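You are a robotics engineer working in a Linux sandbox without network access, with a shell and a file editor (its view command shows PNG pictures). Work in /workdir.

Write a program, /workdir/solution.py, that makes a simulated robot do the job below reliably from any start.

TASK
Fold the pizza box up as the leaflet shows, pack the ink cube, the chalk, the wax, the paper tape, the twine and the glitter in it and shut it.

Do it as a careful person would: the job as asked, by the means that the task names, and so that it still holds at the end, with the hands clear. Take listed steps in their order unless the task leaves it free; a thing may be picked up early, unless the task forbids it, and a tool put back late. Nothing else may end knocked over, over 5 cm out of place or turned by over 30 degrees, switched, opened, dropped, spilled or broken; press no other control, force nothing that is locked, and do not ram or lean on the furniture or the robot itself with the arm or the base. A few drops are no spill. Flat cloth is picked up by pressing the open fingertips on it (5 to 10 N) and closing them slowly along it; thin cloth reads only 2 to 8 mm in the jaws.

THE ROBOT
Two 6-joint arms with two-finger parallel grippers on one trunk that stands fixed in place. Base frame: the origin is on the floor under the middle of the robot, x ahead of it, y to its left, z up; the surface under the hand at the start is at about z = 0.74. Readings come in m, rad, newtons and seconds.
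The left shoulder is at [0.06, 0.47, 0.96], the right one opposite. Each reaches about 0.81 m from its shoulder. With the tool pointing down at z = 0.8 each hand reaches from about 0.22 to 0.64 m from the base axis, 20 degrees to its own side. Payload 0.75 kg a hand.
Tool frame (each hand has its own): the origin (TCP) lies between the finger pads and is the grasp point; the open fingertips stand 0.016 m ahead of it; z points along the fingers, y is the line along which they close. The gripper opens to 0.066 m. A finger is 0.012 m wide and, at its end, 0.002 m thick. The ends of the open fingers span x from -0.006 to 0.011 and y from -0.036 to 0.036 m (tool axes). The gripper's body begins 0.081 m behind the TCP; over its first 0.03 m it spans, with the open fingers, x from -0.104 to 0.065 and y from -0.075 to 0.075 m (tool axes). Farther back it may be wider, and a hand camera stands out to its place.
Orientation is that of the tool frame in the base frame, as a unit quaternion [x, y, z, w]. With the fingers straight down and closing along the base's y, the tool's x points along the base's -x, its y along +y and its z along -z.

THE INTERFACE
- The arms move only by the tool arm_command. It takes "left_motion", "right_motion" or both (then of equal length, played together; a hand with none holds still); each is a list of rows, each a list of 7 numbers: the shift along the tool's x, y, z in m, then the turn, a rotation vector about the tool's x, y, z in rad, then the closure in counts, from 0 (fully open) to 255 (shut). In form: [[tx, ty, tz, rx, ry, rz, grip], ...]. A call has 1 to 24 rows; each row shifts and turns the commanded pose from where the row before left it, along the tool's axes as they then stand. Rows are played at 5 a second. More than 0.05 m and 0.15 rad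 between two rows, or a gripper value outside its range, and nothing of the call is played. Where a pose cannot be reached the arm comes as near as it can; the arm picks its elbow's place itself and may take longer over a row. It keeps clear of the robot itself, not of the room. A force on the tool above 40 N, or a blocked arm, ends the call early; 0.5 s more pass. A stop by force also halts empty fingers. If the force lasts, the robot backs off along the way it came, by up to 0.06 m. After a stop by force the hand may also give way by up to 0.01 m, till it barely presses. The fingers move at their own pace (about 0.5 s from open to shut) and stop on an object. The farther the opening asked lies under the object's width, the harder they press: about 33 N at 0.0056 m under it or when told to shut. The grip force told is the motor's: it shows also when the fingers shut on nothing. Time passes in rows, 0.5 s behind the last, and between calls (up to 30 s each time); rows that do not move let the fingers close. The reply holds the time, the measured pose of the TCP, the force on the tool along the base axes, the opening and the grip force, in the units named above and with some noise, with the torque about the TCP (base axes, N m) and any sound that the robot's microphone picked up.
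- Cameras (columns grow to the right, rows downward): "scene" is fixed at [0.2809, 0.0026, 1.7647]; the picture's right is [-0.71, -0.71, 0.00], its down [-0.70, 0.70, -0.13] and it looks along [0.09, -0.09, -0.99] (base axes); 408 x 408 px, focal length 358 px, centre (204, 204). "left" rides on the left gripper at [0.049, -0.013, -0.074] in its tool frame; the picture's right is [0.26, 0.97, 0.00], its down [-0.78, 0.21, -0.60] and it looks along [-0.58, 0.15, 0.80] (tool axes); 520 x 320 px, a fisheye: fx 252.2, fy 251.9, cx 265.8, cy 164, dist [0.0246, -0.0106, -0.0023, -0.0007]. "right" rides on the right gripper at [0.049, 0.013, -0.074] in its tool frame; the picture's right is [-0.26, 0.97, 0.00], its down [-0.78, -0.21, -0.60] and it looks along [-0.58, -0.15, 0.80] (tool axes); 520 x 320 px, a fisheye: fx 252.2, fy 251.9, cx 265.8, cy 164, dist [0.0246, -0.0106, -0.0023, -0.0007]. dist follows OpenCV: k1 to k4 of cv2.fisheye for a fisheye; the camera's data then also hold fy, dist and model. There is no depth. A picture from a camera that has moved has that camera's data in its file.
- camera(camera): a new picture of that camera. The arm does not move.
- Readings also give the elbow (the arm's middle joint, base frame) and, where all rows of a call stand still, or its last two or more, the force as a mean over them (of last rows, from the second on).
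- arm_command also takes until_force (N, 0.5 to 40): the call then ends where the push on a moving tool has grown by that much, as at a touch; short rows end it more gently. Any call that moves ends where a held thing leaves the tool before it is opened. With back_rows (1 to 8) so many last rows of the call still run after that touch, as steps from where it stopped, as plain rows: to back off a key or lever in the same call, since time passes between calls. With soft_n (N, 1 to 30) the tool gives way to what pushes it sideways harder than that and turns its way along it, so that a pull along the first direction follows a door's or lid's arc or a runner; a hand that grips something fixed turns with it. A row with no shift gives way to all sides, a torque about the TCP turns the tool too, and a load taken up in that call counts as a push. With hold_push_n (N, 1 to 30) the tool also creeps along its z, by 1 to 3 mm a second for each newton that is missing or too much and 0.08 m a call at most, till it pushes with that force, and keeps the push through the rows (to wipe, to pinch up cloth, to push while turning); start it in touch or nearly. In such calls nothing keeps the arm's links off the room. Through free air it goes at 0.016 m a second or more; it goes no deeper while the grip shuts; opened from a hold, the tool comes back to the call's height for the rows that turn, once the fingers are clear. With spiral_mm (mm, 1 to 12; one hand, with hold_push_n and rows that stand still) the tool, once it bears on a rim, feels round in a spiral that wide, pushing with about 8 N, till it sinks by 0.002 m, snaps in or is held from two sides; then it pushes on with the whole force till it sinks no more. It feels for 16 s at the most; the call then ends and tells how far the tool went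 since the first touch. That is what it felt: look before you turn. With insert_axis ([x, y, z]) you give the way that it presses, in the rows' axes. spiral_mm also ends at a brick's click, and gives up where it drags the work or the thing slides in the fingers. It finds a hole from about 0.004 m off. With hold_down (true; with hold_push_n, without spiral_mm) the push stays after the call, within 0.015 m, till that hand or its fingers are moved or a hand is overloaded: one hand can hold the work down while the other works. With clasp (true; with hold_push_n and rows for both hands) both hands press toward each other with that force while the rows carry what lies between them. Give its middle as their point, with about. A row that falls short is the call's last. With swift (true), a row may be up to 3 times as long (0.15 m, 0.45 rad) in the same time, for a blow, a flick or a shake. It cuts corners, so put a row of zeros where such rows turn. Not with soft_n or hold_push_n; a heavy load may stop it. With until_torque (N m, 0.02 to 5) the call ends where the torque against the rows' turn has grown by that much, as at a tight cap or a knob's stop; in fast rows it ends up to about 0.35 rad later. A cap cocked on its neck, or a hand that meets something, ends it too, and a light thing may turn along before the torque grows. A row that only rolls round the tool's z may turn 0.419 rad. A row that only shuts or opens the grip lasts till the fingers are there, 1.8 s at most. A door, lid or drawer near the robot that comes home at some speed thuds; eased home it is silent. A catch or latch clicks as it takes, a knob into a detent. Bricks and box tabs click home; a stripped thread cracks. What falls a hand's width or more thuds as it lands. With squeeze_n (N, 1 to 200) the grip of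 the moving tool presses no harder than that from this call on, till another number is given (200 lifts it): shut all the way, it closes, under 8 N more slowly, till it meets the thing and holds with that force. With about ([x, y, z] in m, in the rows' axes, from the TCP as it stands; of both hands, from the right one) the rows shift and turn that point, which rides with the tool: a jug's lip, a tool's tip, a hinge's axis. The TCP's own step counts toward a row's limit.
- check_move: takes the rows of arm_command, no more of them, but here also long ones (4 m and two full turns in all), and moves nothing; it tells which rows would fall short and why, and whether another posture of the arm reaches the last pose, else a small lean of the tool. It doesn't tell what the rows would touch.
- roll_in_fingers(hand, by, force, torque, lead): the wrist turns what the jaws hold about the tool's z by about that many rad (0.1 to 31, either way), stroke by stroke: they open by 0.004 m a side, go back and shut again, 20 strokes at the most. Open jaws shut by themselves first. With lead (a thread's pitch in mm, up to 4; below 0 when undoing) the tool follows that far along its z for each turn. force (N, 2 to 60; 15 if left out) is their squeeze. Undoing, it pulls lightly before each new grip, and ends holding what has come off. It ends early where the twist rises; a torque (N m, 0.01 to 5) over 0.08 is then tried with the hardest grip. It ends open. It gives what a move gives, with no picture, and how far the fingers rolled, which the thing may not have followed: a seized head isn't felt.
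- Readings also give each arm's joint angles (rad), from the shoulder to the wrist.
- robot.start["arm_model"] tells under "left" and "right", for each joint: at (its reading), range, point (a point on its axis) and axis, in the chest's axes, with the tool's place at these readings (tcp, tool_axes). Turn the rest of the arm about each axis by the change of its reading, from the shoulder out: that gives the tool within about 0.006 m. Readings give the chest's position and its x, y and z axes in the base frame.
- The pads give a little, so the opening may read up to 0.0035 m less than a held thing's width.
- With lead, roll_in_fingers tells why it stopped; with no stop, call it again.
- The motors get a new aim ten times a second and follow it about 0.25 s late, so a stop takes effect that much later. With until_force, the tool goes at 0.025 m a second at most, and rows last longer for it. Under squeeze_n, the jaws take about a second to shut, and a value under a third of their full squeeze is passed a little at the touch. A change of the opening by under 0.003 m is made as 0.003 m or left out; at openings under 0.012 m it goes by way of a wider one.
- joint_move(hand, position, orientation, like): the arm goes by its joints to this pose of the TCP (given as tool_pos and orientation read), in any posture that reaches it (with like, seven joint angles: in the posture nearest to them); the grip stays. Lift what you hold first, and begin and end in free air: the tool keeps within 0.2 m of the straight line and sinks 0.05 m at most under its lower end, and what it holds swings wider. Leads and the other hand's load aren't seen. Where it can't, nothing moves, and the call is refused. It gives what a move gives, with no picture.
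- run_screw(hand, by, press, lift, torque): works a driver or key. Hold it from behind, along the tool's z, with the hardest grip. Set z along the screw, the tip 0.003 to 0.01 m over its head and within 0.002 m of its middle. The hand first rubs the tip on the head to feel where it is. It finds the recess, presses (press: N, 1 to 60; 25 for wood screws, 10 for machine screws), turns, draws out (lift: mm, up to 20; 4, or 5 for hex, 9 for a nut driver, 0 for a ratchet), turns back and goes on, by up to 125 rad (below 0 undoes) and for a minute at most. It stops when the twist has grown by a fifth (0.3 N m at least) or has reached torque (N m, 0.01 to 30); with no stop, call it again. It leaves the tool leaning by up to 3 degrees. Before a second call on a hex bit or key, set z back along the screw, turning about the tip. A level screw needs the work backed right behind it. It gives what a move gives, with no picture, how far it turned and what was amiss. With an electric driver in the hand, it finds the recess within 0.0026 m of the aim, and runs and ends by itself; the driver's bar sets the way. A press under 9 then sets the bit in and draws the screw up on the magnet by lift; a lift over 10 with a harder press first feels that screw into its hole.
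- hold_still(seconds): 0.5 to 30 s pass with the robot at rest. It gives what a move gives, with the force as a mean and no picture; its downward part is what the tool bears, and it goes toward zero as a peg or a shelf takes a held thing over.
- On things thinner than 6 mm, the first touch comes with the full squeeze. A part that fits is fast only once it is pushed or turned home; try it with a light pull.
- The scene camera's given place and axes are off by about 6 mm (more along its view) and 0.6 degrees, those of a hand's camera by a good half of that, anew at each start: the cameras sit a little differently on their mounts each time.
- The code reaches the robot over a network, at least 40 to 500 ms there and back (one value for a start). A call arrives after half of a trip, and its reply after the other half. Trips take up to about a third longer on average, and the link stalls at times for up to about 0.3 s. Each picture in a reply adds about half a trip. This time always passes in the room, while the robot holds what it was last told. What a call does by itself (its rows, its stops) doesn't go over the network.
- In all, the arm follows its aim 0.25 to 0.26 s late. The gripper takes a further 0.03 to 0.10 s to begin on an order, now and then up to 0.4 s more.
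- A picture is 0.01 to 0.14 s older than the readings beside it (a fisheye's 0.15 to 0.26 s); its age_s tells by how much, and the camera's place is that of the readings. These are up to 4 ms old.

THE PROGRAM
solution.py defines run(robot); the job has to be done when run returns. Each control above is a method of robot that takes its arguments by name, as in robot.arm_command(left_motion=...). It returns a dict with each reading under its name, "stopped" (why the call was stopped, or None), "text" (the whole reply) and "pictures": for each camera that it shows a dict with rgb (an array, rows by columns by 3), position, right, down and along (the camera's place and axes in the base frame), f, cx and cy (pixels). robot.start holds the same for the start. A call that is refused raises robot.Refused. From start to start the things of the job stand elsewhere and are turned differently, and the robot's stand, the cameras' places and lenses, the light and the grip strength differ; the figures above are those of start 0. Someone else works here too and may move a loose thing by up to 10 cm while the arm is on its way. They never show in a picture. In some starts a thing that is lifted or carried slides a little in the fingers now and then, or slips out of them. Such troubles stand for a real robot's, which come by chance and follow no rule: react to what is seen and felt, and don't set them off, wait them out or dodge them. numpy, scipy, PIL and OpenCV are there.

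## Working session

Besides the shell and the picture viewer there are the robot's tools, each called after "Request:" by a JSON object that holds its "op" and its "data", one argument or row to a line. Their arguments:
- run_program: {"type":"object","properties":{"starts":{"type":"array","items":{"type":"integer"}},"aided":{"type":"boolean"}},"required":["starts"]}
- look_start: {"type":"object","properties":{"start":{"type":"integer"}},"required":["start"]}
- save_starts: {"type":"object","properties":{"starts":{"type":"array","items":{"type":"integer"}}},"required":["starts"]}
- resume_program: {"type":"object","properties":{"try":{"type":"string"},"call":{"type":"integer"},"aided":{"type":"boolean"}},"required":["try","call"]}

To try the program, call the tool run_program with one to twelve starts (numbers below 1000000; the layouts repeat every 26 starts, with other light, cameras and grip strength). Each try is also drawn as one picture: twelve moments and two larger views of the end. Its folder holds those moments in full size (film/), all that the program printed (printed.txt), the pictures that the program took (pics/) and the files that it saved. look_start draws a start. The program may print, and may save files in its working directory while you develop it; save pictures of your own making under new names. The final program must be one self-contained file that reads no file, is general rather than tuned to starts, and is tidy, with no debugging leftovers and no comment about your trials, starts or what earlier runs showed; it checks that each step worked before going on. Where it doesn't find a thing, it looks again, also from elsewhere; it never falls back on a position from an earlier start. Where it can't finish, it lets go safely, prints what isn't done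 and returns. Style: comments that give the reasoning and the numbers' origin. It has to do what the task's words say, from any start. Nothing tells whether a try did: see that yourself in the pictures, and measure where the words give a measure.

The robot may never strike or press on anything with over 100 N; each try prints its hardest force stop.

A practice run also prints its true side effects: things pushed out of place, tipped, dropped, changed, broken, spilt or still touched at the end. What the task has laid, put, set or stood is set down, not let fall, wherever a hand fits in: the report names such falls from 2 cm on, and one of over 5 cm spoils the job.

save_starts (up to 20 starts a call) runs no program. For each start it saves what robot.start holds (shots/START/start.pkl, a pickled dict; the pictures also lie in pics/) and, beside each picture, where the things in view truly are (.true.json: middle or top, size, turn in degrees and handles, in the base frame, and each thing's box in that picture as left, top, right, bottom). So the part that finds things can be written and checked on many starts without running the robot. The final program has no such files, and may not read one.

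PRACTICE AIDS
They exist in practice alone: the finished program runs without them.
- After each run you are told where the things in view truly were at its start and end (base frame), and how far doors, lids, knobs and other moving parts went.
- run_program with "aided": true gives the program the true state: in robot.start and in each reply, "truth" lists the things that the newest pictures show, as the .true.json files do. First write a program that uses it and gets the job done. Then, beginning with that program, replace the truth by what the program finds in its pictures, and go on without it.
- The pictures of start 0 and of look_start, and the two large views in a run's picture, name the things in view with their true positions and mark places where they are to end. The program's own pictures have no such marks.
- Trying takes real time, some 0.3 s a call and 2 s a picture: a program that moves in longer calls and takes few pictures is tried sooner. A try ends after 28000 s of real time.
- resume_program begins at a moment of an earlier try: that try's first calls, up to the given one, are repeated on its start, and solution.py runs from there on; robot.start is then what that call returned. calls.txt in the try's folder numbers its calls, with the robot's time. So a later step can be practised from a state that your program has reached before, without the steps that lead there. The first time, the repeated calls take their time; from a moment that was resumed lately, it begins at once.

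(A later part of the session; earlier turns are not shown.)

```bash
cd /workdir && cat src/50_hands.py src/60_strokes.py src/70_job.py
```

```text
# ---------------------------------------------------------------- moving

def line(start, end, step=0.03):
    """Aims on the straight way from one aim to another, the last included."""
    rotation = turn_of(end.R @ start.R.T)
    count = int(max(np.linalg.norm(end.p - start.p) / step, np.linalg.norm(rotation) / 0.12)) + 1
    return [Aim(start.p + (end.p - start.p) * s, turn(rotation * s) @ start.R,
                start.width + (end.width - start.width) * s, end.push) for s in np.arange(1, count + 1) / count]


def swing(arm, start, end):
    """Aims on the way that turns each joint evenly from one aim to another."""
    (a, b), _ = arm.chain.solve(np.array([start.p, end.p]), np.array([start.R, end.R]))
    count = int(np.abs(b - a).max() / 0.11) + 1
    places, axes, _, _ = arm.chain.links(np.linspace(a, b, count + 1)[1:])
    return [Aim(p, R, end.width) for p, R in zip(places, axes)]


def raised(aim, height):
    return Aim(aim.p + UP * height, aim.R, aim.width)


class Hands:
    """Both arms and the robot that moves them."""

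    def __init__(self, robot):
        self.robot = robot
        self.arms = {name: Arm(name, robot.start) for name in ("left", "right")}
        self.left, self.right = self.arms["left"], self.arms["right"]
        self.heard = ""

    def other(self, arm):
        return self.right if arm is self.left else self.left

    def take(self, reply):
        for arm in self.arms.values():
            arm.read(reply)
        self.heard += reply.get("heard") or ""
        return reply

    def jump(self, arm, aim):
        """Go to an aim in free air by the robot's own planner. This also sets the command to a known pose."""
        arm.restart(arm.solve([aim])[0][0] - arm.offset)
        at, axes, _, _ = arm.chain.links(arm.command, np.zeros(3))
        self.take(self.robot.joint_move(hand=arm.name, position=at.tolist(),
                                        orientation=Rotation.from_matrix(axes).as_quat().tolist(),
                                        like=np.insert(arm.command, 2, 0.0).tolist()))
        arm.in_step = True

    def follow(self, paths, rest=0, **options):
        """Play a list of aims for one or both arms together, one a row, then `rest` rows that stand still."""
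        commands = {arm: arm.commands(aims) for arm, aims in paths.items()}
        rows = {arm: [] for arm in paths}
        for i in range(max(map(len, commands.values())) + rest):
            due = {arm: c[min(i, len(c) - 1)] for arm, c in commands.items()}
            sizes = [np.linalg.norm(arm.step(q), axis=1) / [0.045, 0.135] for arm, (q, _) in due.items()]
            for left in range(int(np.max(sizes)) + 1, 0, -1):
                for arm, (q, width) in due.items():
                    rows[arm].append(arm.row(arm.command + (q - arm.command) / left, width))
        for i in range(0, max(map(len, rows.values())), 24):
            motions = {arm.name + "_motion": r[i:i + 24] for arm, r in rows.items()}
            reply = self.take(self.robot.arm_command(**motions, **options))
            if reply["stopped"] or "out of reach" in reply["text"]:
                # The robot has dropped its command and starts anew from about where the hands are.
                for arm in paths:
                    arm.restart(arm.q)
                why = reply["stopped"] or "out of reach"
                raise (Slipped if "left the tool" in why else Failed)(f"the move was stopped: {why}")
        return reply

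    def move(self, arm, *aims, step=0.03, **options):
        """Go straight from aim to aim."""
        return self.follow({arm: sum((line(a, b, step) for a, b in zip((arm.goal, *aims), aims)), [])}, **options)

    def picture(self, camera):
        return self.robot.camera(camera=camera)["pictures"][camera]


# ---------------------------------------------------------------- strokes

TIP_HALF = 5.2 * MM                  # half the width of a fingertip's edge


def astride(crease, lean, sideways, flip):
    """Tool axes with one finger beyond the other as seen from the crease. The tips lean toward the crease by `lean`
    and along it by `sideways` degrees; `flip` (1 or -1) picks the side on which the camera rides."""
    y = flip * crease.out
    upright = np.array([np.cross(y, -crease.up), y, -crease.up]).T
    return about(crease.axis, -lean) @ about(crease.out, sideways) @ upright


def one_finger(crease, R, width, tip, outer=1, push=None):
    """The aim that puts the lowest part of the outer (1) or inner (-1) fingertip's pad at a point."""
    finger = R[:, 1] * np.sign(R[:, 1] @ crease.out) * outer * width / 2
    corner = -R[:, 0] * TIP_HALF * np.clip(R[:, 0] @ crease.up / 0.1, -1, 1)
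    return Aim(tip - finger - corner, R, width, push)


class FlapStroke:
    """Raises a flap that lies on the table and bends it over, with the pad of one open finger. No fingertip gets under
    card that lies flat: the pad first lifts the cut edge by friction till the crease keeps a little of the bend."""

    LEAN = 6            # degrees; with 25 the edge slips off the pad
    LIFT = 22           # degrees; some 8 of them stay

    def __init__(self, name, length, radius, station, sideways, flip):
        """The flap's length from its crease, the radius at which the finger ends up pushing, and its place along
        the crease (all mm)."""
        self.name, self.length, self.radius = name, length, radius - abs(sideways) / 15
        self.station, self.sideways, self.flip = station, sideways, flip
        self.touches = carried_by(name)

    def hand(self, crease, degrees, tip, push):
        """The idle finger stays over the card; as the flap rises it can come in and make room for the other hand."""
        width = np.interp(degrees, [40, 80], [OPEN, 0.024])
        return one_finger(crease, astride(crease, self.LEAN, self.sideways, self.flip), width, tip, push=push)

    def on_edge(self, box, degrees, force=0.0, off=0.0):
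        """The fingertip against the cut edge, or `off` metres clear of it, pushing toward the crease."""
        crease = Crease(box, self.name)
        way = crease.way(degrees)
        return self.hand(crease, degrees, crease.face(self.station, self.length, degrees) + off * way, -force * way)

    def behind(self, box, degrees, force=0.0, off=0.0):
        """The finger behind the flap. Its edge slides up the pad as it rises; past upright the tip pushes its face."""
        crease = Crease(box, self.name)
        edge = crease.face(self.station, self.length, degrees)
        depth = min(np.interp(degrees, [35, 75], [8, self.length - self.radius]) * MM, edge[2] - TABLE_Z)
        inward = crease.way(max(degrees, 90) + 90)
        tip = edge - depth * crease.way(max(degrees, 90 - self.LEAN)) - off * inward
        return self.hand(crease, degrees, tip, force * inward)

    def tip(self, box, now):
        """Where the fingertip truly is: the flap's angle by that, and the distance from the crease in mm."""
        crease = Crease(box, self.name)
        tip = now.p - one_finger(crease, now.R, now.width, np.zeros(3)).p
        return crease.angle(tip), np.linalg.norm(np.cross(tip - crease.origin, crease.axis)) / MM

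    def lifted(self, box, now):
        """While lifting: the flap's angle by the fingertip's height, and how far (m) that has run on toward the crease."""
        crease = Crease(box, self.name)
        tip = now.p - one_finger(crease, now.R, now.width, np.zeros(3)).p - crease.origin
        angle = np.arcsin(np.clip((tip @ crease.up + 0.0005) / (self.length * MM), -1, 1))
        return np.degrees(angle), self.length * MM * np.cos(angle) - tip @ crease.out

    def hold_spots(self):
        """Where to hold the box, with a price. Off the line of the push the box turns, far from the crease it tips."""
        parent, point, axis, _ = PANELS[self.name]
        along, inward = np.abs(axis), np.array([axis[1], -axis[0]])
        return [(abs(aside) / 80 + (deep - 70) / 200, parent, point + (self.station + aside) * along + deep * inward)
                for aside in (0, -15, 15, -30, 30) for deep in (70, 85, 100, 115)]

    def outline(self, box, end):
        """A few aims that span the room the stroke needs."""
        start = self.behind(box, box.angles[self.name], off=0.004)
        return [raised(start, 0.04), start] + [self.behind(box, a) for a in np.linspace(45, end, 4)]


class EarStroke:
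    """Pinches an ear and turns it about its crease. A mere push would tip the limp side over instead, till the ear's
    corner digs into the floor."""

    RADIUS, HEIGHT = 35, 23              # mm of the fingertips from the ear's crease and from the side's

    def __init__(self, name, upright, flip):
        """The side is kept at `upright` degrees meanwhile: the more it leans out, the farther the hand reaches."""
        self.name, self.upright, self.flip = name, upright, flip
        self.side, self.sign = PANELS[name][0], 1 if name[-1] == "+" else -1
        self.touches = [name, self.side]

    def aim(self, box, degrees, width=0.0):
        crease = Crease(box.bent({self.side: self.upright}), self.name)
        y, z = self.flip * crease.way(degrees + 90), -self.sign * crease.along
        tip = crease.origin + (self.RADIUS * crease.way(degrees) - (HALF_Y + self.HEIGHT) * z) * MM
        return Aim(tip, np.array([np.cross(y, z), y, z]).T, width)

    def hold_spots(self):
        return [(abs(x) / 300 + y / 500, "floor", (x, -self.sign * y)) for x in (0, -25, 25) for y in (0, 20, 40)]

    def outline(self, box, end):
        start = self.aim(box, box.angles[self.name], OPEN)
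        return [raised(start, 0.04), start._replace(width=0.04)] + [self.aim(box, a) for a in np.linspace(30, end, 5)]


class FrontStroke(FlapStroke):
    """Raises the front wall by the inner wall's edge. Of the three creases in a row the one that is bent furthest
    first gives for good. That has to be the wall top's, so the finger keeps low and pushes the edge inward."""

    LIFT = 25
    # The front wall's angle, the bend above it, how far the tip is below the edge (mm), and the push (N).
    BREAK = np.array([(2, 2, 4, 7), (8, 14, 4, 8), (12, 28, 4, 9), (12, 55, 7, 6)])
    # Then the finger takes a deeper hold and follows the wall's own arc. With a bend over 90 only the top would give.
    RAISE = np.array([(2, 35, 20, 3), (16, 58, 20, 4), (45, 60, 20, 4), (85, 60, 20, 4)])

    def __init__(self, station, sideways, flip):
        super().__init__("front", 83, 60, station, sideways, flip)

    def against(self, box, wall, bend, depth, force=0.0, off=0.0):
        crease = Crease(box, "front")
        edge = Crease(box.bent({"front": wall}), "top").face(self.station, 44, bend)
        depth = min((depth + abs(self.sideways) / 15) * MM, edge[2] - TABLE_Z)
        inward = crease.way(max(wall + bend, 90) + 90)
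        tip = edge - depth * crease.way(max(wall + bend, 90 - self.LEAN)) - off * inward
        width = np.interp(wall + bend, [40, 100], [OPEN, 0.036])
        return one_finger(crease, astride(crease, self.LEAN, self.sideways, self.flip), width, tip, push=force * inward)

    def outline(self, box, end):
        start = self.against(box, *self.BREAK[0], off=0.005)
        return [raised(start, 0.04), start] + [self.against(box, *node) for node in self.RAISE[1:]]


class RollStroke:
    """Rolls the wall top and the inner wall over. One fingertip bends them while the other comes down outside the
    front wall, so that in the end the doubled wall stands between the pads."""

    name, touches = "front", carried_by("front") + ["front ear+", "front ear-"]

    def __init__(self, station, sideways, flip):
        self.station, self.sideways, self.flip = station, sideways, flip

    # Angles of front wall, wall top and inner wall; the fingertip's distance from the inner wall's crease and the
    # outer pad's gap to the wall (mm); the push (N) across the inner wall and down along it.
    PATH = np.array([(86, 52, 10, 25, 12, 3, 0),     # upright first, or the inner wall would drag the ears in
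                     (88, 55, 30, 26, 10, 4, 0),
                     (89, 48, 65, 26, 7, 5, 0),      # the inner wall breaks over the ears and sweeps them back
                     (89, 52, 88, 26, 5, 2, 0)])
    SHUT = (90, 60, 120, 26, 0)

    def aim(self, box, wall, top, bend, radius, gap, across=0.0, along=0.0, off=0.0):
        crease, inner = Crease(box, "front"), Crease(box.bent({"front": wall, "top": top}), "inner")
        outward, total = inner.way(bend - 90), wall + top + bend
        # Leaning, the outer finger reaches lower than the inner one.
        R = astride(crease, np.interp(total, [100, 150, 200, 245], [5, 25, 25, 0]), self.sideways, self.flip)
        tip = inner.face(self.station, radius, bend) + (off + np.interp(total, [150, 200], [0.002, 0])) * outward
        # The outer pad meets the wall at its upper corner or with its tip.
        corner, jaws, normal = crease.face(self.station, WALL, wall) - tip, self.flip * R[:, 1], crease.way(wall - 90)
        width = max(corner @ jaws, corner @ normal / (jaws @ normal)) + gap * MM
        width = np.clip(width * np.interp(total, [115, 145], [0, 1]), 0, OPEN)
        return one_finger(crease, R, width, tip, outer=-1, push=along * inner.way(bend) - across * outward)

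    def start(self, box):
        return *(box.angles[name] for name in carried_by("front")), 25, 12, 0, 0

    def hold_spots(self):
        return [(abs(y - self.station) / 300 + x / 300, "floor", (x, y)) for x in (0, 20, 40) for y in range(-60, 61, 20)]

    def outline(self, box, end):
        start = self.aim(box, *self.start(box), off=0.016)
        return [raised(start, 0.04), start] + [self.aim(box, *node) for node in (*self.PATH[[0, 2]], self.SHUT)]


class BackStroke:
    """Raises the back wall, with the lid in line with it, by pinching a wing. The wing turns between the pads."""

    name, touches = "back", carried_by("back")
    STATION, HEIGHT, OVERLAP = 160, 22, 9          # mm: the pivot on the blank and off the lid, the tips beyond it

    def __init__(self, wing, lean, flip):
        self.wing, self.lean, self.flip = wing, lean, flip

    def aim(self, box, degrees, width=0.0):
        bent = box.bent({"back": degrees})
        crease = Crease(bent, self.wing)
        pivot = crease.origin + (self.STATION * crease.along + self.HEIGHT * crease.way(bent.angles[self.wing])) * MM
        R = astride(Crease(box.bent({"back": 0}), self.wing), 0, 0, self.flip)
        R = about(Crease(box, "back").axis, np.interp(degrees, [0, 90], [self.lean, 44])) @ R
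        return Aim(pivot + R[:, 2] * self.OVERLAP * MM, R, width)

    def hold_spots(self):
        side = -1 if self.wing[-1] == "+" else 1
        return [(abs(x - 10) / 300 + y / 300, "floor", (x, side * y)) for x in (-20, 0, 20) for y in (20, 35, 50)]

    def outline(self, box, end):
        start = self.aim(box, box.angles["back"], 0.03)
        return [raised(start._replace(width=OPEN), 0.04), start] + [self.aim(box, a) for a in np.linspace(30, end, 4)]


class LidStroke:
    """Pushes the lid shut from behind with the far finger, while the near one tucks the flap in."""

    name, touches = "lid", carried_by("back")
    LENGTH, DEPTH = 129, 35                        # mm: the lid, and the far fingertip below its edge
    RADIUS = 18                                    # mm: the near fingertip below the flap's crease

    def __init__(self, station, sideways, flip):
        self.station, self.sideways, self.flip = station, sideways, flip

    def aim(self, box, wall, bend, force=0.0, off=0.0):
        crease, total = Crease(box, "back"), wall + bend
        edge = Crease(box.bent({"back": wall}), "lid").face(self.station, self.LENGTH, bend)
        inward = crease.way(max(total, 90) + 90)
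        tip = edge - self.DEPTH * MM * crease.way(max(total, 84)) - off * inward
        return one_finger(crease, astride(crease, 6, self.sideways, self.flip), OPEN, tip, push=force * inward)

    def tuck(self, box, bend, flap, width, across=0.0, down=0.0):
        """The near fingertip on the flap and the far one on the lid, with the push (N) on each."""
        crease, bent = Crease(box, "back"), box.bent({"back": 90, "lid": bend})
        near = Crease(bent, "flap").face(self.station, self.RADIUS, flap)
        drop = (near - Crease(bent, "lid").face(self.station, 0, bend)) @ crease.way(180 + bend)
        lean = 90 - bend - np.degrees(np.arcsin(drop / (width * MM)))
        push = across * crease.way(180 + bend + flap) + down * crease.way(180 + bend)
        return one_finger(crease, astride(crease, lean, self.sideways, self.flip), width * MM, near, outer=-1, push=push)

    def outline(self, box, end):
        start = self.aim(box, box.angles["back"], box.angles["lid"], off=0.015)
        return ([raised(start, 0.05), start] + [self.aim(box, 90, a) for a in np.linspace(0, end, 4)]
                + [self.tuck(box, 80, 100, 40)] * (end > 80))


# ---------------------------------------------------------------- the job

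SAFE = 0.012                         # room that a hand wants to things that it is not to touch


class Workshop:
    """What the robot knows of the table, and the moves that all steps share."""

    HOLD = 15.0                      # N

    def __init__(self, robot):
        self.hands = Hands(robot)
        self.estimate = Estimate(self.hands.arms)
        self.clutter = []                # obstacles beside the box
        self.far = 0.645                 # the leaflet's foot
        self.holding = {}                # arm: the panel that it presses down

    @property
    def box(self):
        return self.estimate.believed()

    def obstacles(self, box=None, without=()):
        names = [name for name in NAMES if name not in without]
        return self.clutter + [Obstacle((box or self.box).standing(names), 0.008)]

    def home(self, arm):
        return Aim(np.array([0.3, arm.side * 0.47, 0.95]), attitude(0, 0, 0), OPEN)

    def travel(self, arm, end):
        """Bring a hand through free air to an aim, clear of the box and of the other arm."""
        other = self.hands.other(arm)
        obstacles = self.obstacles() + [arm_obstacle(other, [other.goal])]
        start = arm.goal

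        def route(height, by_home):
            stops = [raised(a, max(0, TABLE_Z + height - a.p[2])) for a in (start, end)]
            stops[1:1] = [self.home(arm)] * by_home
            middle = sum((swing(arm, a, b._replace(width=end.width)) for a, b in zip(stops, stops[1:])), [])
            return line(start, stops[0]) + middle + line(stops[-1], end)

        options = [(height + 0.3 * by_home, (height, by_home)) for height in (0, 0.08, 0.14, 0.22) for by_home in (0, 1)]
        (total, choice), = cheapest(options, lambda o, limit: crowding(arm, route(*o)[::2], obstacles, self.far, limit))
        if total > 3:
            raise Failed(f"no free way for the {arm.name} hand")
        self.hands.follow({arm: route(*choice)}, rest=1)
        if not arm.in_step:
            self.hands.jump(arm, end)
        self.estimate.drift(arm)

    def look(self, arm):
        """Refine the belief by a picture from a hand that stands still."""
        picture = self.hands.picture(arm.name)
        if arm.opening > OPEN - 0.001:
            self.estimate.see_fingers(arm.name, picture)
        return self.estimate.see_box(arm.name, picture)

    # -- holding the box down

    def hold_options(self, arm, spots):
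        """Shut fingertips on a panel, leaning away from the other hand."""
        box, options = self.box, []
        for price, panel, spot in spots:
            if cv2.pointPolygonTest(np.float32(PANELS[panel][3]), tuple(map(float, spot)), True) < 12:
                continue
            away = bearing(box.at(*spot, 3) - arm.chain.shoulder)
            for lean, swerve, roll in product((12, 22, 32, 42), (-40, -20, 0, 20, 40), (0, 90, -90, 180)):
                R = attitude(away + swerve, lean, away + swerve + roll)
                options.append((price + abs(lean - 22) / 400 + abs(swerve) / 1000 + abs(roll) / 2000, (panel, tuple(spot), R)))
        return options

    def hold_aims(self, hold):
        _, spot, R = hold
        sunk = (finger_points(0.0) @ R.T)[:, 2].min()
        aim = Aim(self.box.at(*spot, 3) - UP * sunk, R, 0.0)
        return [Aim(aim.p - R[:, 2] * 0.06, R, 0.0), aim]

    def hold(self, arm, hold):
        if self.holding.get(arm) is hold:
            return
        self.let_go(arm)
        self.travel(arm, self.hold_aims(hold)[0])
        self.look(arm)
        aim = self.hold_aims(hold)[1]
        near = line(arm.goal, raised(aim, 0.006))
        self.holding[arm] = hold
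        self.hands.follow({arm: near + line(near[-1], aim, 0.003)
                           + [aim._replace(push=-UP * self.HOLD * s) for s in (0.3, 0.6, 1)]})
        arm.way[:] = 0                   # from here on the joints' friction helps to hold the box, whichever way

    def push(self, arm, aims, **options):
        """Play aims that push on the box, while the hand that holds it down pushes back along the table."""
        other, paths = self.hands.other(arm), {arm: aims}
        if other in self.holding:
            pushes = [np.zeros(3) if aim.push is None else aim.push for aim in aims]
            paths[other] = [Aim(None, None, 0.0, -UP * self.HOLD - 0.8 * push * [1, 1, 0]) for push in pushes]
        return self.hands.follow(paths, **options)

    def let_go(self, arm):
        if self.holding.pop(arm, None):
            aim = arm.goal
            self.hands.follow({arm: [raised(aim, 0.003), raised(aim, 0.008)]
                               + line(raised(aim, 0.008), Aim(aim.p - aim.R[:, 2] * 0.06, aim.R, aim.width))})

    def park(self, arm):
        self.let_go(arm)
        self.travel(arm, self.home(arm))

    def plan(self, arm, strokes, end):
        """The stroke for one hand and the hold for the other that leave the most room."""
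        box, other, name = self.box, self.hands.other(arm), strokes[0][1].name
        still = self.obstacles(without=strokes[0][1].touches)
        swept = np.vstack([box.bent({name: a}).standing(carried_by(name)) for a in np.linspace(box.angles[name], end, 5)])
        standing, best = self.obstacles() + [Obstacle(swept, 0.008)], (3.0, None, None)
        alone = {}                       # what each hold costs, the working hand aside

        def hold_cost(hold, limit):
            key = hold[1], hold[2].tobytes()
            if key not in alone:
                alone[key] = crowding(other, self.hold_aims(hold), standing, self.far, best[0])
            if alone[key] >= limit:
                return alone[key]
            aims = self.hold_aims(hold)
            return alone[key] + working.cost(other, aims, other.solve(aims)[0])

        for total, stroke in cheapest(strokes, lambda s, limit: crowding(arm, s.outline(box, end), still, self.far, limit), 6, 3.0):
            if total >= best[0]:
                break
            holds = self.hold_options(other, stroke.hold_spots())
            if other in self.holding:             # staying where it is saves the other hand a trip
                panel, spot, _ = self.holding[other]
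                holds += [(price + np.linalg.norm(np.subtract(place, spot)) / 80, self.holding[other])
                          for price, parent, place in stroke.hold_spots() if parent == panel]
            working = arm_obstacle(arm, stroke.outline(box, end))
            for more, hold in cheapest(holds, hold_cost, 1, best[0] - total):
                best = (total + more, stroke, hold)
        if best[1] is None:
            raise Failed(f"no room to fold the {name}")
        return best
```

```bash
cd /workdir && cat src/80_fold.py
```

```text
class Folder(Workshop):

    def arm_of(self, name):
        return self.hands.left if name[-1] == "+" else self.hands.right

    def catch_edge(self, arm, stroke, grip):
        """Press a fingertip against the cut edge of a flap that lies flat."""
        box = self.box
        beside = stroke.on_edge(box, 0, off=0.004)
        down = line(arm.goal, raised(beside, 0.008), 0.02) + line(raised(beside, 0.008), beside, 0.003)
        # The fingertip bears on the table with 3 N till it has the edge, so that it cannot ride over the card.
        across = [beside] * 2 + [stroke.on_edge(box, 0, off=0.002)] + [stroke.on_edge(box, 0, f) for f in (0, 2, 4, 6)]
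        across += [stroke.on_edge(box, 2, f) for f in np.linspace(8, grip, 3)]
        self.push(arm, down + [aim._replace(push=aim.push - 3 * UP) for aim in across])
        note("edge", *stroke.tip(box, arm.now), arm.force, self.hands.other(arm).force, self)

    def lift_edge(self, arm, stroke, grip):
        """Lift a flat flap by its cut edge. Tells how far it got."""
        self.catch_edge(arm, stroke, grip)
        box, angle, asked = self.box, 0.0, 2.0
        while asked < angle + 35 and angle < stroke.LIFT:
            # The push follows the flap's true angle, which lags behind the one asked for.
            push = stroke.on_edge(box, angle, grip).push
            self.push(arm, [stroke.on_edge(box, asked + more)._replace(push=push) for more in (2, 4)])
            asked += 4
            rise, slid = stroke.lifted(box, arm.now)

            if slid > 0.016:
                self.push(arm, [Aim(arm.now.p + UP * 0.005, arm.goal.R, OPEN)])
                break
            angle = rise
        else:
            back = zip(np.linspace(angle, 10, 4), np.linspace(grip, 0.3 * grip, 4))
            self.push(arm, [stroke.on_edge(box, a, f) for a, f in back] + [stroke.on_edge(box, 10, off=0.004)])
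        self.hands.move(arm, raised(stroke.on_edge(box, 0, off=0.004), 0.04), rest=1)
        return angle

    def bend_flap(self, arm, stroke, end):
        """Push a flap that stands off the table over to an angle. Gives the angle that the finger reached."""
        hands, box, name = self.hands, self.box, stroke.name
        start = box.angles[name] if stroke.length < 50 else 2.0
        first = stroke.behind(box, start, off=0.005)
        angles = np.r_[np.arange(start, 45, 3), np.arange(max(45, start), end - 15, 5)]
        forces = np.interp(angles, [20, 60, 90], [10, 7, 5]) * 39 / stroke.length ** 0.5 / 39 ** 0.5
        ramp = [stroke.behind(box, start, f) for f in np.linspace(0, forces[0], 4)[:-1]]
        self.push(arm, line(arm.goal, first, 0.006) + ramp + [stroke.behind(box, a, f) for a, f in zip(angles, forces)])
        asked = angles[-1]
        for _ in range(4):
            got, radius = stroke.tip(box, arm.now)
            note("flap", name, "asked", asked, "got", got, radius, self)
            if got > end - 3:
                break
            more = np.linspace(asked, asked + min(20, end - got), 4)[1:]
            self.push(arm, [stroke.behind(box, a, 5) for a in more])
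            asked = more[-1]
        return got

    def ease_off(self, arm, stroke, got):
        hands, box = self.hands, self.box
        hands.take(hands.robot.hold_still(seconds=2))
        back = [stroke.behind(box, a, f) for a, f in zip(np.linspace(got, 0.55 * got - 5, 8), np.linspace(3, 0, 8))]
        clear = stroke.behind(box, 0.55 * got - 5, off=0.004)
        self.push(arm, back + [clear] + line(clear, raised(clear, (stroke.length - stroke.radius + 30) * MM)))
        self.estimate.expect(stroke.name, 0.57 * got, 6)
        self.estimate.loosen(0.003, 1)

    def fold_flap(self, arm, strokes, end):
        stroke = self.get_ready(arm, strokes, end)
        if self.box.angles[stroke.name] < 8:
            angle = self.lift_edge(arm, stroke, 14 * (39 / stroke.length) ** 0.5)
            if angle < 17:
                raise Failed("slipped")
            self.estimate.expect(stroke.name, 0.6 * (angle - 11), 2)
            self.estimate.loosen(0.003, 2)
            self.look(arm)
            note("set", self.box.angles[stroke.name], self)
        return stroke, self.bend_flap(arm, stroke, end)

    def fold_side(self, name, end=143):
        arm = self.arm_of(name)
        strokes = [(abs(sideways) / 150 + abs(station) / 300, FlapStroke(name, WALL, 31, station, sideways, flip))
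                   for station, sideways, flip in product((0, -25, 25, -50, 50), (0, -15, 15, -30, 30), (1, -1))]
        self.ease_off(arm, *self.fold_flap(arm, strokes, end))

    def fold_wing(self, name, end=165):
        strokes = [(abs(sideways) / 150 + abs(station - 184) / 300, FlapStroke(name, 31, 24, station, sideways, flip))
                   for station, sideways, flip in product((184, 164, 204), (0, -15, 15, -30, 30), (1, -1))]
        arm = self.arm_of(name)
        self.ease_off(arm, *self.fold_flap(arm, strokes, end))

    def fold_lid_flap(self, arm, end=90):
        strokes = [(abs(sideways) / 150 + abs(station) / 300, FlapStroke("flap", 31, 24, station, sideways, flip))
                   for station, sideways, flip in product((0, -25, 25, -50, 50), (0, -15, 15, -30, 30), (1, -1))]
        self.ease_off(arm, *self.fold_flap(arm, strokes, end))

    def get_ready(self, arm, strokes, end):
        other = self.hands.other(arm)
        total, stroke, hold = self.plan(arm, strokes, end)
        print("plan", stroke.name, round(total, 2), vars(stroke), hold[1])
        if self.holding.get(other) is not hold:
            self.park(arm)
        self.hold(other, hold)
        self.travel(arm, stroke.outline(self.box, end)[0])
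        self.look(arm)
        return stroke

    def fold_ear(self, name, end=152):
        arm, hands = self.arm_of(name), self.hands
        strokes = [((86 - upright) / 40, EarStroke(name, upright, flip)) for upright, flip in product((86, 78, 70), (1, -1))]
        stroke = self.get_ready(arm, strokes, end)
        box = self.box
        start = box.angles[name]
        hands.follow({arm: line(arm.goal, stroke.aim(box, start, 0.04), 0.015) + [stroke.aim(box, start)]}, rest=4, squeeze_n=10)
        for part in np.array_split(np.linspace(start, end, 24), 4):
            hands.follow({arm: [stroke.aim(box, a) for a in part]})

        hands.take(hands.robot.hold_still(seconds=2))
        last = EarStroke(name, 88, stroke.flip).aim(box, 90)
        back = [stroke.aim(box, a) for a in np.linspace(end, 95, 9)]
        hands.follow({arm: back + line(back[-1], last, 0.003) + [last, last._replace(width=0.03)]}, rest=2)
        hands.move(arm, raised(arm.goal, 0.04), squeeze_n=200)
        self.estimate.expect(name, 0.55 * end, 8)

    def fold_front(self, arm):
        hands = self.hands
        strokes = [(abs(sideways) / 150 + abs(station) / 300, FrontStroke(station, sideways, flip))
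                   for station, sideways, flip in product((0, -15, 15), (0, -15, 15, -30, 30), (1, -1))]
        stroke = self.get_ready(arm, strokes, 88)
        self.lift_edge(arm, stroke, 10)
        self.estimate.loosen(0.003, 2)
        self.look(arm)
        note("set", self)
        box = self.box
        for path, rest in ((stroke.BREAK, (2, 28, 7)), (stroke.RAISE, (42, 32, 20))):
            first = stroke.against(box, *path[0, :3], off=0.006)
            ramp = [stroke.against(box, *path[0, :3], path[0, 3] * share) for share in (0, 0.3, 0.6)]
            self.push(arm, line(arm.goal, first, 0.006) + ramp)
            for a, b in zip(path, path[1:]):
                self.push(arm, [stroke.against(box, *node) for node in np.linspace(a, b, 8)[1:]])
                note("front", b, "off by", (arm.now.p - arm.goal.p) * 1000, self)
            hands.take(hands.robot.hold_still(seconds=2))
            clear = stroke.against(box, *rest, off=0.006)
            self.push(arm, [stroke.against(box, *node) for node in np.linspace(path[-1], (*rest, 0), 10)] + [clear])
            note("eased", self)
        hands.move(arm, raised(clear, 0.05))

    def roll_front(self, arm):
        hands = self.hands
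        strokes = [(abs(sideways) / 150 + abs(station) / 300, RollStroke(station, sideways, flip))
                   for station, sideways, flip in product((45 * arm.side,), (15 * arm.side,), (1, -1))]
        stroke = self.get_ready(arm, strokes, 90)
        box = self.box
        start = stroke.start(box)
        hands.move(arm, stroke.aim(box, *start, off=0.016), step=0.015)
        path = np.vstack([start, stroke.PATH])
        for a, b in zip(path, path[1:]):
            for part in np.array_split(np.linspace(a, b, 9)[1:], 2):
                with suppress(Slipped):          # the card is between the pads now and then
                    self.push(arm, [stroke.aim(box, *node) for node in part])
                note("roll", part[-1][:4].astype(int), "off", (arm.now.p - arm.goal.p) * 1000, arm.force, arm.opening * 1000, self)
        shut = stroke.aim(box, *stroke.SHUT)._replace(width=0.0)
        with suppress(Slipped):
            self.push(arm, [aim._replace(width=0.0) for aim in line(arm.goal, shut, 0.002)], rest=4, squeeze_n=9)
        note("shut", (arm.now.p - shut.p) * 1000, arm.opening * 1000, self)
        return stroke, shut

    def latch(self, arm, shut):
        """Press the ridge of the pinched wall flat with the other hand, which drives the tabs into their slots."""
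        hands, other = self.hands, self.hands.other(arm)
        self.let_go(other)
        for name, angle in zip(carried_by("front"), RollStroke.SHUT):
            self.estimate.expect(name, angle, 1)
        box, options = self.box, []
        for y, lean, across, roll in product((20, 35, 50), (50, 55, 60), (35, 50, 65), (90, -90)):
            heading = box.yaw + (90 - across) * arm.side
            R = attitude(heading, lean, heading + roll)
            flank = finger_points(0.0, 0.015, 2)[1::2] @ R.T
            flank = flank[np.argmin(flank @ (UP + 0.3 * box.axes[:, 0]))]
            options.append((y / 500 + (60 - lean) / 100 + abs(across - 50) / 300,
                            Aim(box.at(-63, -y * arm.side, 45.5) - flank, R, 0.0)))
        busy = self.clutter + [arm_obstacle(arm, [shut])]
        (total, aim), = cheapest(options, lambda a, limit: crowding(other, [a, raised(a, 0.02)], busy, self.far, limit))
        print(total, box.local(aim.p), aim.R)
        self.travel(other, raised(aim, 0.02))
        hands.move(other, aim, step=0.004)
        hands.heard = ""
        for force in (5, 10, 14, 16, 18, 20, 22, 24, 26):
            with suppress(Slipped):
                hands.follow({other: [aim._replace(push=force * (0.2 * box.axes[:, 0] - UP))] * 2}, rest=1)
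            note("press", force, box.local(other.now.p), other.force, arm.opening * 1000, self)
            if hands.heard.count("click") >= 2:
                break
        # Without the friction of the pinch the same push seats the tabs fully.
        hands.follow({arm: [shut, shut._replace(width=0.02)]}, rest=2, squeeze_n=200)
        hands.follow({other: [aim._replace(push=force * (0.2 * box.axes[:, 0] - UP))] * 2}, rest=4)
        hands.follow({other: [aim] + line(aim, raised(aim, 0.03), 0.01)})
        note("out", self)
        hands.move(arm, raised(arm.goal, 0.05))
        for name in NAMES[1:4] + ["side+", "side-", "front ear+", "front ear-"]:
            self.estimate.expect(name, 90, 1)

    def raise_back(self, arm, end=95):
        hands, wing = self.hands, "wing+" if arm.side > 0 else "wing-"
        strokes = [(lean / 200, BackStroke(wing, lean, flip)) for lean, flip in product((0, 15, 30), (1, -1))]
        stroke = self.get_ready(arm, strokes, end)
        box = self.box
        start = box.angles["back"]
        hands.follow({arm: line(arm.goal, stroke.aim(box, start, 0.03), 0.015) + [stroke.aim(box, start)]}, rest=4, squeeze_n=10)
        for part in np.array_split(np.linspace(start, end, 32), 4):
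            hands.follow({arm: [stroke.aim(box, a) for a in part]})
            note("back", part[-1], (arm.now.p - arm.goal.p) * 1000, arm.force, self)
        hands.take(hands.robot.hold_still(seconds=2))
        hands.follow({arm: [stroke.aim(box, a) for a in np.linspace(end, 55, 12)] + [stroke.aim(box, 55, 0.03)]}, rest=2)
        hands.move(arm, Aim(arm.goal.p - 0.05 * arm.goal.R[:, 2], arm.goal.R, 0.03), squeeze_n=200)
        self.estimate.expect("back", 53, 5)

    def flank_aims(self, arm, point, inward, options):
        """Ways to lay the flank of the shut fingers across the top of a wall, from outside. Fingertips would dig in."""
        aims = []
        for lean, swerve, roll in options:
            heading = bearing(inward) + swerve
            R = attitude(heading, lean, heading + roll)
            flank = finger_points(0.0, 0.015, 2)[1::2] @ R.T
            aims.append(((60 - lean) / 100 + abs(swerve) / 300, Aim(point - flank[np.argmin(flank @ (UP + 0.3 * inward))], R, 0.0)))
        return aims

    def lower_lid(self, arm):
        hands, other, box = self.hands, self.hands.other(arm), self.box
        strokes = [(abs(sideways) / 150 + abs(station) / 300, LidStroke(station, sideways, flip))
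                   for station, sideways, flip in product((0, -20, 20), (0, -15, 15, -30, 30), (1, -1))]
        still = self.obstacles(without=LidStroke.touches + carried_by("front"))
        (total, stroke), = cheapest(strokes, lambda s, limit: crowding(arm, s.outline(box, 90), still, self.far, limit))
        inward = -other.side * box.axes[:, 1]
        swept = np.vstack([box.bent({"back": 90, "lid": a}).standing(LidStroke.touches) for a in (0, 15, 30, 45)])
        busy = self.clutter + [Obstacle(swept, 0.008), arm_obstacle(arm, stroke.outline(box, 45))]
        options = self.flank_aims(other, box.at(-25, other.side * 85, 40.5), inward, product((50, 55, 60), (-30, -15, 0, 15, 30), (90, -90)))
        (more, hold), = cheapest(options, lambda a, limit: crowding(other, [a, raised(a, 0.02)], busy, self.far, limit))
        print(total, vars(stroke), more, box.local(hold.p))
        self.let_go(other)
        self.travel(other, raised(hold, 0.02))
        hands.follow({other: line(other.goal, hold, 0.004) + [hold._replace(push=f * (0.2 * inward - UP)) for f in (3, 6, 9)]})
        self.travel(arm, stroke.outline(box, 80)[0])
        self.look(arm)
        box = self.box
        note("before", box.angles["back"], box.angles["lid"], self)
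        start = box.angles["back"], box.angles["lid"]
        hands.move(arm, stroke.aim(box, *start, off=0.015), step=0.015)
        hands.move(arm, stroke.aim(box, *start), step=0.005)
        for a, b in ((start, (90, 0)), ((90, 0), (90, 25)), ((90, 25), (90, 45))):
            hands.follow({arm: [stroke.aim(box, *node, 1.5) for node in np.linspace(a, b, 9)[1:]]})
            note("lid", b, (arm.now.p - arm.goal.p) * 1000, arm.force, self)
        hands.follow({other: [hold, raised(hold, 0.004)] + line(raised(hold, 0.004), Aim(hold.p - 0.08 * hold.R[:, 2], hold.R, 0.0))})
        hands.follow({arm: [stroke.aim(box, 90, x, 1.5) for x in np.linspace(45, 68, 9)[1:]]})
        note("lowered", (arm.now.p - arm.goal.p) * 1000, self)
        self.estimate.expect("back", 90, 2); self.estimate.expect("lid", 68, 2); self.estimate.loosen(0.003, 1)
        return stroke

    def back_up(self, other, stroke):
        hands, arm, box = self.hands, self.hands.other(other), self.box
        options = []
        for y, lean, back in product((0, 20, 40), (15, 30, 45), (0, 90, 180, 270)):
            R = attitude(box.yaw - 90 * other.side, lean, box.yaw + back)
            reach = -(finger_points(0.0, 0.018, 2) @ R.T @ box.axes[:, 0]).min() / MM
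            options.append((abs(y * other.side - stroke.station) / 150 + lean / 300, Aim(box.at(70.5 + reach, y * other.side, 26), R, 0.0)))
        busy = self.clutter + [arm_obstacle(arm, [arm.goal, stroke.tuck(box, 70, 57, 48), stroke.aim(box, 90, 90)])]
        way = lambda a: [Aim(a.p + 0.012 * box.axes[:, 0] + UP * h, a.R, 0.0) for h in (0.04, 0)] + [a]
        (total, stop), = cheapest(options, lambda a, limit: crowding(other, way(a), busy, self.far, limit))
        print("backstop", total, box.local(stop.p), stop.R)
        self.travel(other, way(stop)[0])
        hands.move(other, way(stop)[1], step=0.015)
        hands.move(other, stop, step=0.003)
        note("stop", (other.now.p - stop.p) * 1000, self)
        return stop

    def tuck_flap(self, arm, stroke, stop):
        hands, other, box = self.hands, self.hands.other(arm), self.box

        def play(aims):
            with suppress(Slipped):
                hands.follow({arm: aims, other: [stop._replace(push=-(a.push @ box.axes[:, 0]) * box.axes[:, 0]) for a in aims]})

        path = np.array([(68, 35, 54, 0, 1.2), (69, 52, 48, 0, 1.2), (70, 70, 44, 2, 1.5), (70, 88, 40, 4.5, 2), (76, 88, 40, 4.5, 2.5),
                         (76, 92, 40, 5, 2.5), (76, 96, 40, 5, 2.5), (76, 100, 40, 5.4, 2.5), (80, 100, 40, 5, 2.5)])
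        play(line(arm.goal, stroke.tuck(box, *path[0]), 0.004))
        for a, b in zip(path, path[1:]):
            play([stroke.tuck(box, *node) for node in np.linspace(a, b, 5)[1:]])
            note("tuck", b[:2], (arm.now.p - arm.goal.p) * 1000, (other.now.p - stop.p) * 1000, arm.opening * 1000, self)
        play([stroke.tuck(box, 80, f, 40, x, 2.5) for f, x in ((96, 3), (92, 1), (88, 0))])
        play(line(arm.goal, stroke.aim(box, 90, 80, 2), 0.004))
        note("let flap go", (arm.now.p - arm.goal.p) * 1000, self)
        for bend, f in ((85, 3), (90, 4), (90, 7), (90, 10)):
            play([stroke.aim(box, 90, bend, f)] * 3)
            note("press", bend, f, (arm.now.p - arm.goal.p) * 1000, arm.force, self)
        hands.move(other, Aim(stop.p + 0.012 * box.axes[:, 0], stop.R, 0.0), Aim(stop.p + 0.012 * box.axes[:, 0] + UP * 0.08, stop.R, 0.0))
        note("backstop off", self)
        for h in (0.003, 0.01, 0.02, 0.08):
            hands.move(arm, raised(stroke.aim(box, 90, 90), h), step=0.005, rest=2)
            note("up", h * 1000, self)
        self.estimate.expect("lid", 88, 3); self.estimate.expect("flap", 88, 3)

    def slide(self, arm, side, shift, yaw):
        """Take the box by a side wall and slide it over the table."""
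        hands = self.hands
        self.park(hands.other(arm))

        def grip(box, width, station=0, sideways=0, flip=1):
            crease, angle = Crease(box, side), box.angles[side]
            R = astride(crease, 90 - angle, sideways, flip)
            return Aim(crease.origin + (station * crease.along + 24 * crease.way(angle)) * MM, R, width)

        self.travel(arm, raised(grip(self.box, OPEN), 0.05))
        self.look(arm)
        box = self.box
        hands.move(arm, grip(box, 0.03), step=0.015)
        hands.follow({arm: [grip(box, 0.0)]}, rest=4, squeeze_n=15)
        poses = [Box(box.origin + shift * s, about(UP, yaw * s) @ box.axes, box.angles) for s in np.linspace(0, 1, 12)]
        hands.follow({arm: [grip(b, 0.0) for b in poses]})
        hands.follow({arm: [grip(poses[-1], 0.03)]}, rest=2, squeeze_n=200)
        hands.move(arm, raised(grip(poses[-1], OPEN), 0.05))
        self.estimate.mean[self.estimate.POSE] += [*shift, 0, 0, np.radians(yaw)]
        self.estimate.loosen(0.004, 2)
        self.look(arm)
```

```bash
cd /workdir && cat src/dbg.py ex/c0.py ex/f6.py ex/f11.py ex/g1.py ex/g4.py lay.py
```

```text
# ---- development helpers
import pickle
np.set_printoptions(precision=1, suppress=True, linewidth=200)
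TN = {"right side": "side-", "left side": "side+", "right back ear": "back ear-", "left back ear": "back ear+",
      "right front ear": "front ear-", "left front ear": "front ear+", "right lid wing": "wing-", "left lid wing": "wing+",
      "back wall": "back", "front wall": "front", "wall top": "top", "inner wall": "inner", "lid": "lid", "lid flap": "flap"}


def truth_of(reply):
    out = {}
    for t in reply.get("truth") or []:
        n = t["name"]
        if n == "pizza box":
            out["box"] = (*t["centre"], wrap(t["yaw"] + 90), t["tilt"])
        elif n.startswith("pizza box ") and "now" in t:
            out[TN.get(n[10:], n[10:])] = t["now"]
    return out


def draw(view, box, tg=None, sc=2):
    im = cv2.resize(view.picture["rgb"][..., ::-1], None, fx=sc, fy=sc, interpolation=cv2.INTER_CUBIC)
    for n in NAMES:
        uv = view.project(box.on(n, RINGS[n]))
        cv2.polylines(im, [np.round(np.clip((uv + 0.5) * sc - 0.5, -4000, 4000) * 8).astype("i4")], True, (255, 128, 0), 1, cv2.LINE_AA, 3)
    if tg is not None:
        for u in tg:
            cv2.circle(im, tuple(np.round((u + 0.5) * sc - 0.5).astype(int)), 1, (0, 200, 0), -1)
    return im


class Counting:
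    def __init__(self, robot):
        self._r, self.n, self.start, self.Refused, self.truth = robot, 0, robot.start, robot.Refused, {}
        self.known = {}

    def __getattr__(self, name):
        def call(**kw):
            r = getattr(self._r, name)(**kw)
            self.n += 1
            self.truth = truth_of(r); self.known.update(self.truth)
            self.all_truth = r.get("truth")
            if r.get("stopped"):
                print("   !! call", self.n, name, "stopped:", r["stopped"])
            for l in r["text"].split("\n"):
                if "click" in l or "sound" in l or "thud" in l: print("   !! call", self.n, l[:150])
            extra = [k for k in r if k not in self.start and k not in ("taken", "truth", "pictures") and "joints allow" not in k and "mean force" not in k and "stop" not in k]
            for k in extra:
                print("   !! call", self.n, k, ":", r[k])
            return r
        return call


def _register():
    import sys, types
    m = types.ModuleType("devsol")
    for k, v in list(globals().items()):
        if isinstance(v, type) and v.__module__ in ("<run_path>", "__main__", "solution", "devsol", __name__):
            v.__module__ = "devsol"
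            setattr(m, k, v)
    sys.modules["devsol"] = m


def save_state(name, robot, obj):
    _register()
    H = obj[0] if isinstance(obj, tuple) else obj.hands
    keep, H.robot = H.robot, None
    pickle.dump((robot.n, obj), open(name + ".pkl", "wb"))
    H.robot = keep
    print("checkpoint", name, "call", robot.n)


def load_state(path, robot):
    _register()
    robot.n, obj = pickle.load(open(path, "rb"))
    H = obj[0] if isinstance(obj, tuple) else obj.hands
    H.robot = robot
    obj.clutter = [Obstacle(*c) if isinstance(c, tuple) else c for c in obj.clutter]
    return obj




def true_clutter(T):
    boards, items = [], []
    for trio in (("ink cube", "chalk", "wax"), ("paper tape", "twine", "glitter")):
        c = np.array([T[n]["centre"] for n in trio])
        R = about(UP, bearing(c[2] - c[0]))
        boards.append(block([-0.12, -0.0425, 0], [0.12, 0.0425, 0], 0.005) @ R.T + [*c.mean(0)[:2], 0.748])
        items += [block([-0.018, -0.018, 0], [0.018, 0.018, 0.019], 0.009) @ R.T + [*p[:2], 0.748] for p in c]
    return [Obstacle(np.vstack(boards), 0.005), Obstacle(np.vstack(items), 0.012)]


def note(*a):
    W = a[-1]
    t = W.hands.robot.truth
    f = lambda v: (np.round(v, 1) if not isinstance(v, str) else v)
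    short = lambda k: k.replace("front ear", "fe").replace("back ear", "be")
    print(f"[{W.hands.robot.n}]", *map(f, a[:-1]), "| T:", " ".join(f"{short(k)}={round(t[k])}" for k in CREASES if k in t and abs(t[k]) > 1.5),
          np.array(t["box"])[[0, 1, 3, 4]] * [1000, 1000, 1, 1] if "box" in t else "")


def adopt(W, spread=1.5):
    """Take the crease angles from the truth of the newest pictures."""
    for k, v in W.hands.robot.truth.items():
        if k != "box":
            W.estimate.expect(k, v, spread)


def all_things(robot):
    import json, glob
    return {t["name"]: t for t in robot.start["truth"]}


def snap(W, name, cam="scene"):
    pic = W.hands.picture(cam)
    cv2.imwrite(name + ".png", draw(W.estimate.view(cam, pic), W.box))
    return pic


LOG = []


def log_joints(W):
    H = W.hands; old = H.take
    def take(reply):
        old(reply)
        for n, a in H.arms.items():
            if a.in_step: LOG.append((n, a.q.copy(), a.command.copy(), np.r_[reply[n + "_wrist_force"], reply[n + "_torque"]]))
        pickle.dump(LOG, open("log.pkl", "wb"))
        return reply
    return take


def calibrate(robot):
    W = Folder(robot); H, E = W.hands, W.estimate
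    T = all_things(robot)
    W.clutter = true_clutter(T)
    tb = truth_of(robot.start)["box"]
    E.mean[E.POSE] = [tb[0], tb[1], 0.7415, 0, 0, np.radians(tb[3])]
    for arm in (H.left, H.right): H.jump(arm, W.home(arm))
    for arm in (H.left, H.right):
        s = arm.side
        for (x, y, z), hd, lean, back in (((20, 80, 130), -s * 60, 25, -s * 60), ((-20, 90, 90), -s * 90, 35, s*0), ((90, 60, 110), -s * 50, 20, -s * 150), ((-60, 30, 70), -s * 60, 15, -s*20)):
            W.travel(arm, Aim(W.box.at(x, s * y, z), attitude(hd, lean, back), OPEN))
            pic = H.picture(arm.name); E.see_fingers(arm.name, pic)
            share = E.see_box(arm.name, pic, (30, 20, 12, 8, 5, 3, 3))
        W.park(arm)
    print(E.see_box("scene", H.picture("scene")), W.box.origin * 1000, W.box.yaw)
    return W
def run(robot):
    robot = Counting(robot)
    W = load_state("/workdir/runs/026_start0/cal.pkl", robot); H = W.hands
    for m in "+-":
        W.fold_side("side" + m)
        arm = W.arm_of(m)
        snap(W, "side" + m, arm.name); note("rest", W); adopt(W)
    for m in "-+":
        for e in ("front ear", "back ear"):
            W.fold_ear(e + m)
            snap(W, e[0] + "ear" + m, W.arm_of(m).name); note("rest", W); adopt(W)
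    W.slide(H.left, "side+", np.array([0.03, 0, 0]), 0)
    for k, v in robot.known.items():
        if k != "box": W.estimate.expect(k, v, 0.5)
    note("slid", W.box.origin * 1000, W.box.yaw, W)
    save_state("ears", robot, W)
    W.fold_front(H.left)
    snap(W, "front", "left"); note("rest", W.box.origin * 1000, W.box.yaw, W); adopt(W)
    save_state("front", robot, W)
    W.roll_front(H.left)
    snap(W, "rolled", "left"); note("rest", W); adopt(W)
    save_state("rolled", robot, W)
def run(robot):
    robot = Counting(robot)
    W = load_state("/workdir/runs/047_start0/front.pkl", robot); H = W.hands
    arm, other = H.left, H.right
    stroke, shut = W.roll_front(arm)
    save_state("pinched", robot, W)
    W.latch(arm, shut)
    snap(W, "rolled", "left"); note("rest", W)
    save_state("rolled", robot, W)
def run(robot):
    robot = Counting(robot)
    W = load_state("/workdir/runs/060_start0/rolled.pkl", robot); H = W.hands
    W.slide(H.left, "side+", np.array([-0.10, 0, 0]), 0)
    note("slid", W.box.origin * 1000, W.box.yaw, W)
    save_state("slid", robot, W)
    for m in "+-":
        W.fold_wing("wing" + m)
        snap(W, "wing" + m, W.arm_of(m).name); note("rest", W); adopt(W)
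        save_state("wing" + m, robot, W)
    W.fold_lid_flap(H.right)
    snap(W, "flap", "right"); note("rest", W); adopt(W)
    save_state("flap", robot, W)
def run(robot):
    robot = Counting(robot)
    W = load_state("/workdir/runs/061_start0/wing-.pkl", robot); H = W.hands
    W.fold_lid_flap(H.right)
    snap(W, "flap", "right"); note("rest", W); adopt(W)
    W.park(H.right); W.let_go(H.left)
    W.slide(H.left, "side+", np.array([0.04, 0, 0]), 0)
    W.raise_back(H.right)
    snap(W, "back", "right"); note("rest", W); adopt(W)
    W.park(H.right); W.park(H.left)
    save_state("back", robot, W)
    stroke = W.lower_lid(H.right)
    stop = W.back_up(H.left, stroke)
    W.extra = stroke, tuple(stop)
    save_state("lowered", robot, W)
    W.tuck_flap(H.right, stroke, stop)
    snap(W, "shut", "right"); note("rest", W)
    H.take(robot.hold_still(seconds=10))
    snap(W, "shut2", "right"); note("rest", W)
import json,glob,pickle,time,numpy as np
exec(''.join(open(f).read() for f in sorted(glob.glob('/workdir/src/[0-9]*.py'))+['/workdir/src/dbg.py']))
def layout(i):
    T={}
    for f in glob.glob(f'/workdir/shots/{i}/**/*.true.json',recursive=True):
        j=json.load(open(f)); j=j if isinstance(j,list) else j.get('things',j)
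        for t in j: T[t['name']]=t
    b=T['pizza box']
    box=Box(np.array([*b['centre'][:2],0.7415]),about(UP,wrap(b['yaw']+90)),{n:0 for n in CREASES})
    return box,T,pickle.load(open(f'/workdir/shots/{i}/start.pkl','rb'))
class Dummy:
    def __init__(s,start): s.start=start
def shop(i,cls=None):
    box,T,s=layout(i)
    W=(cls or Workshop)(Dummy(s)); E=W.estimate
    E.mean[E.POSE]=[*box.origin,0,0,np.radians(box.yaw)]
    W.clutter=true_clutter(T)
    return W
def state(path):
    class R: pass
    return load_state('/workdir/runs/'+path, R())
def why(arm, aims, obstacles, far):
    postures, room = arm.solve(aims)
    own = np.array([hand_points(aim) for aim in aims]); x, z = own[..., 0], own[..., 2]
    return "room %.0f plate %.0f leaflet %.0f table %.0f"%(room*1000, 1000*np.maximum(x - PLATE_X, z - PLATE_Z).min(), 1000*(far + 0.25 * (z - TABLE_Z) - x).min(), 1000*(z[:, -len(BODY_POINTS):].min() - TABLE_Z)), [[round(1000*hand_gap(a,p)) for a in aims] for p in [PLATE_EDGE]+[o.points for o in obstacles]]
```

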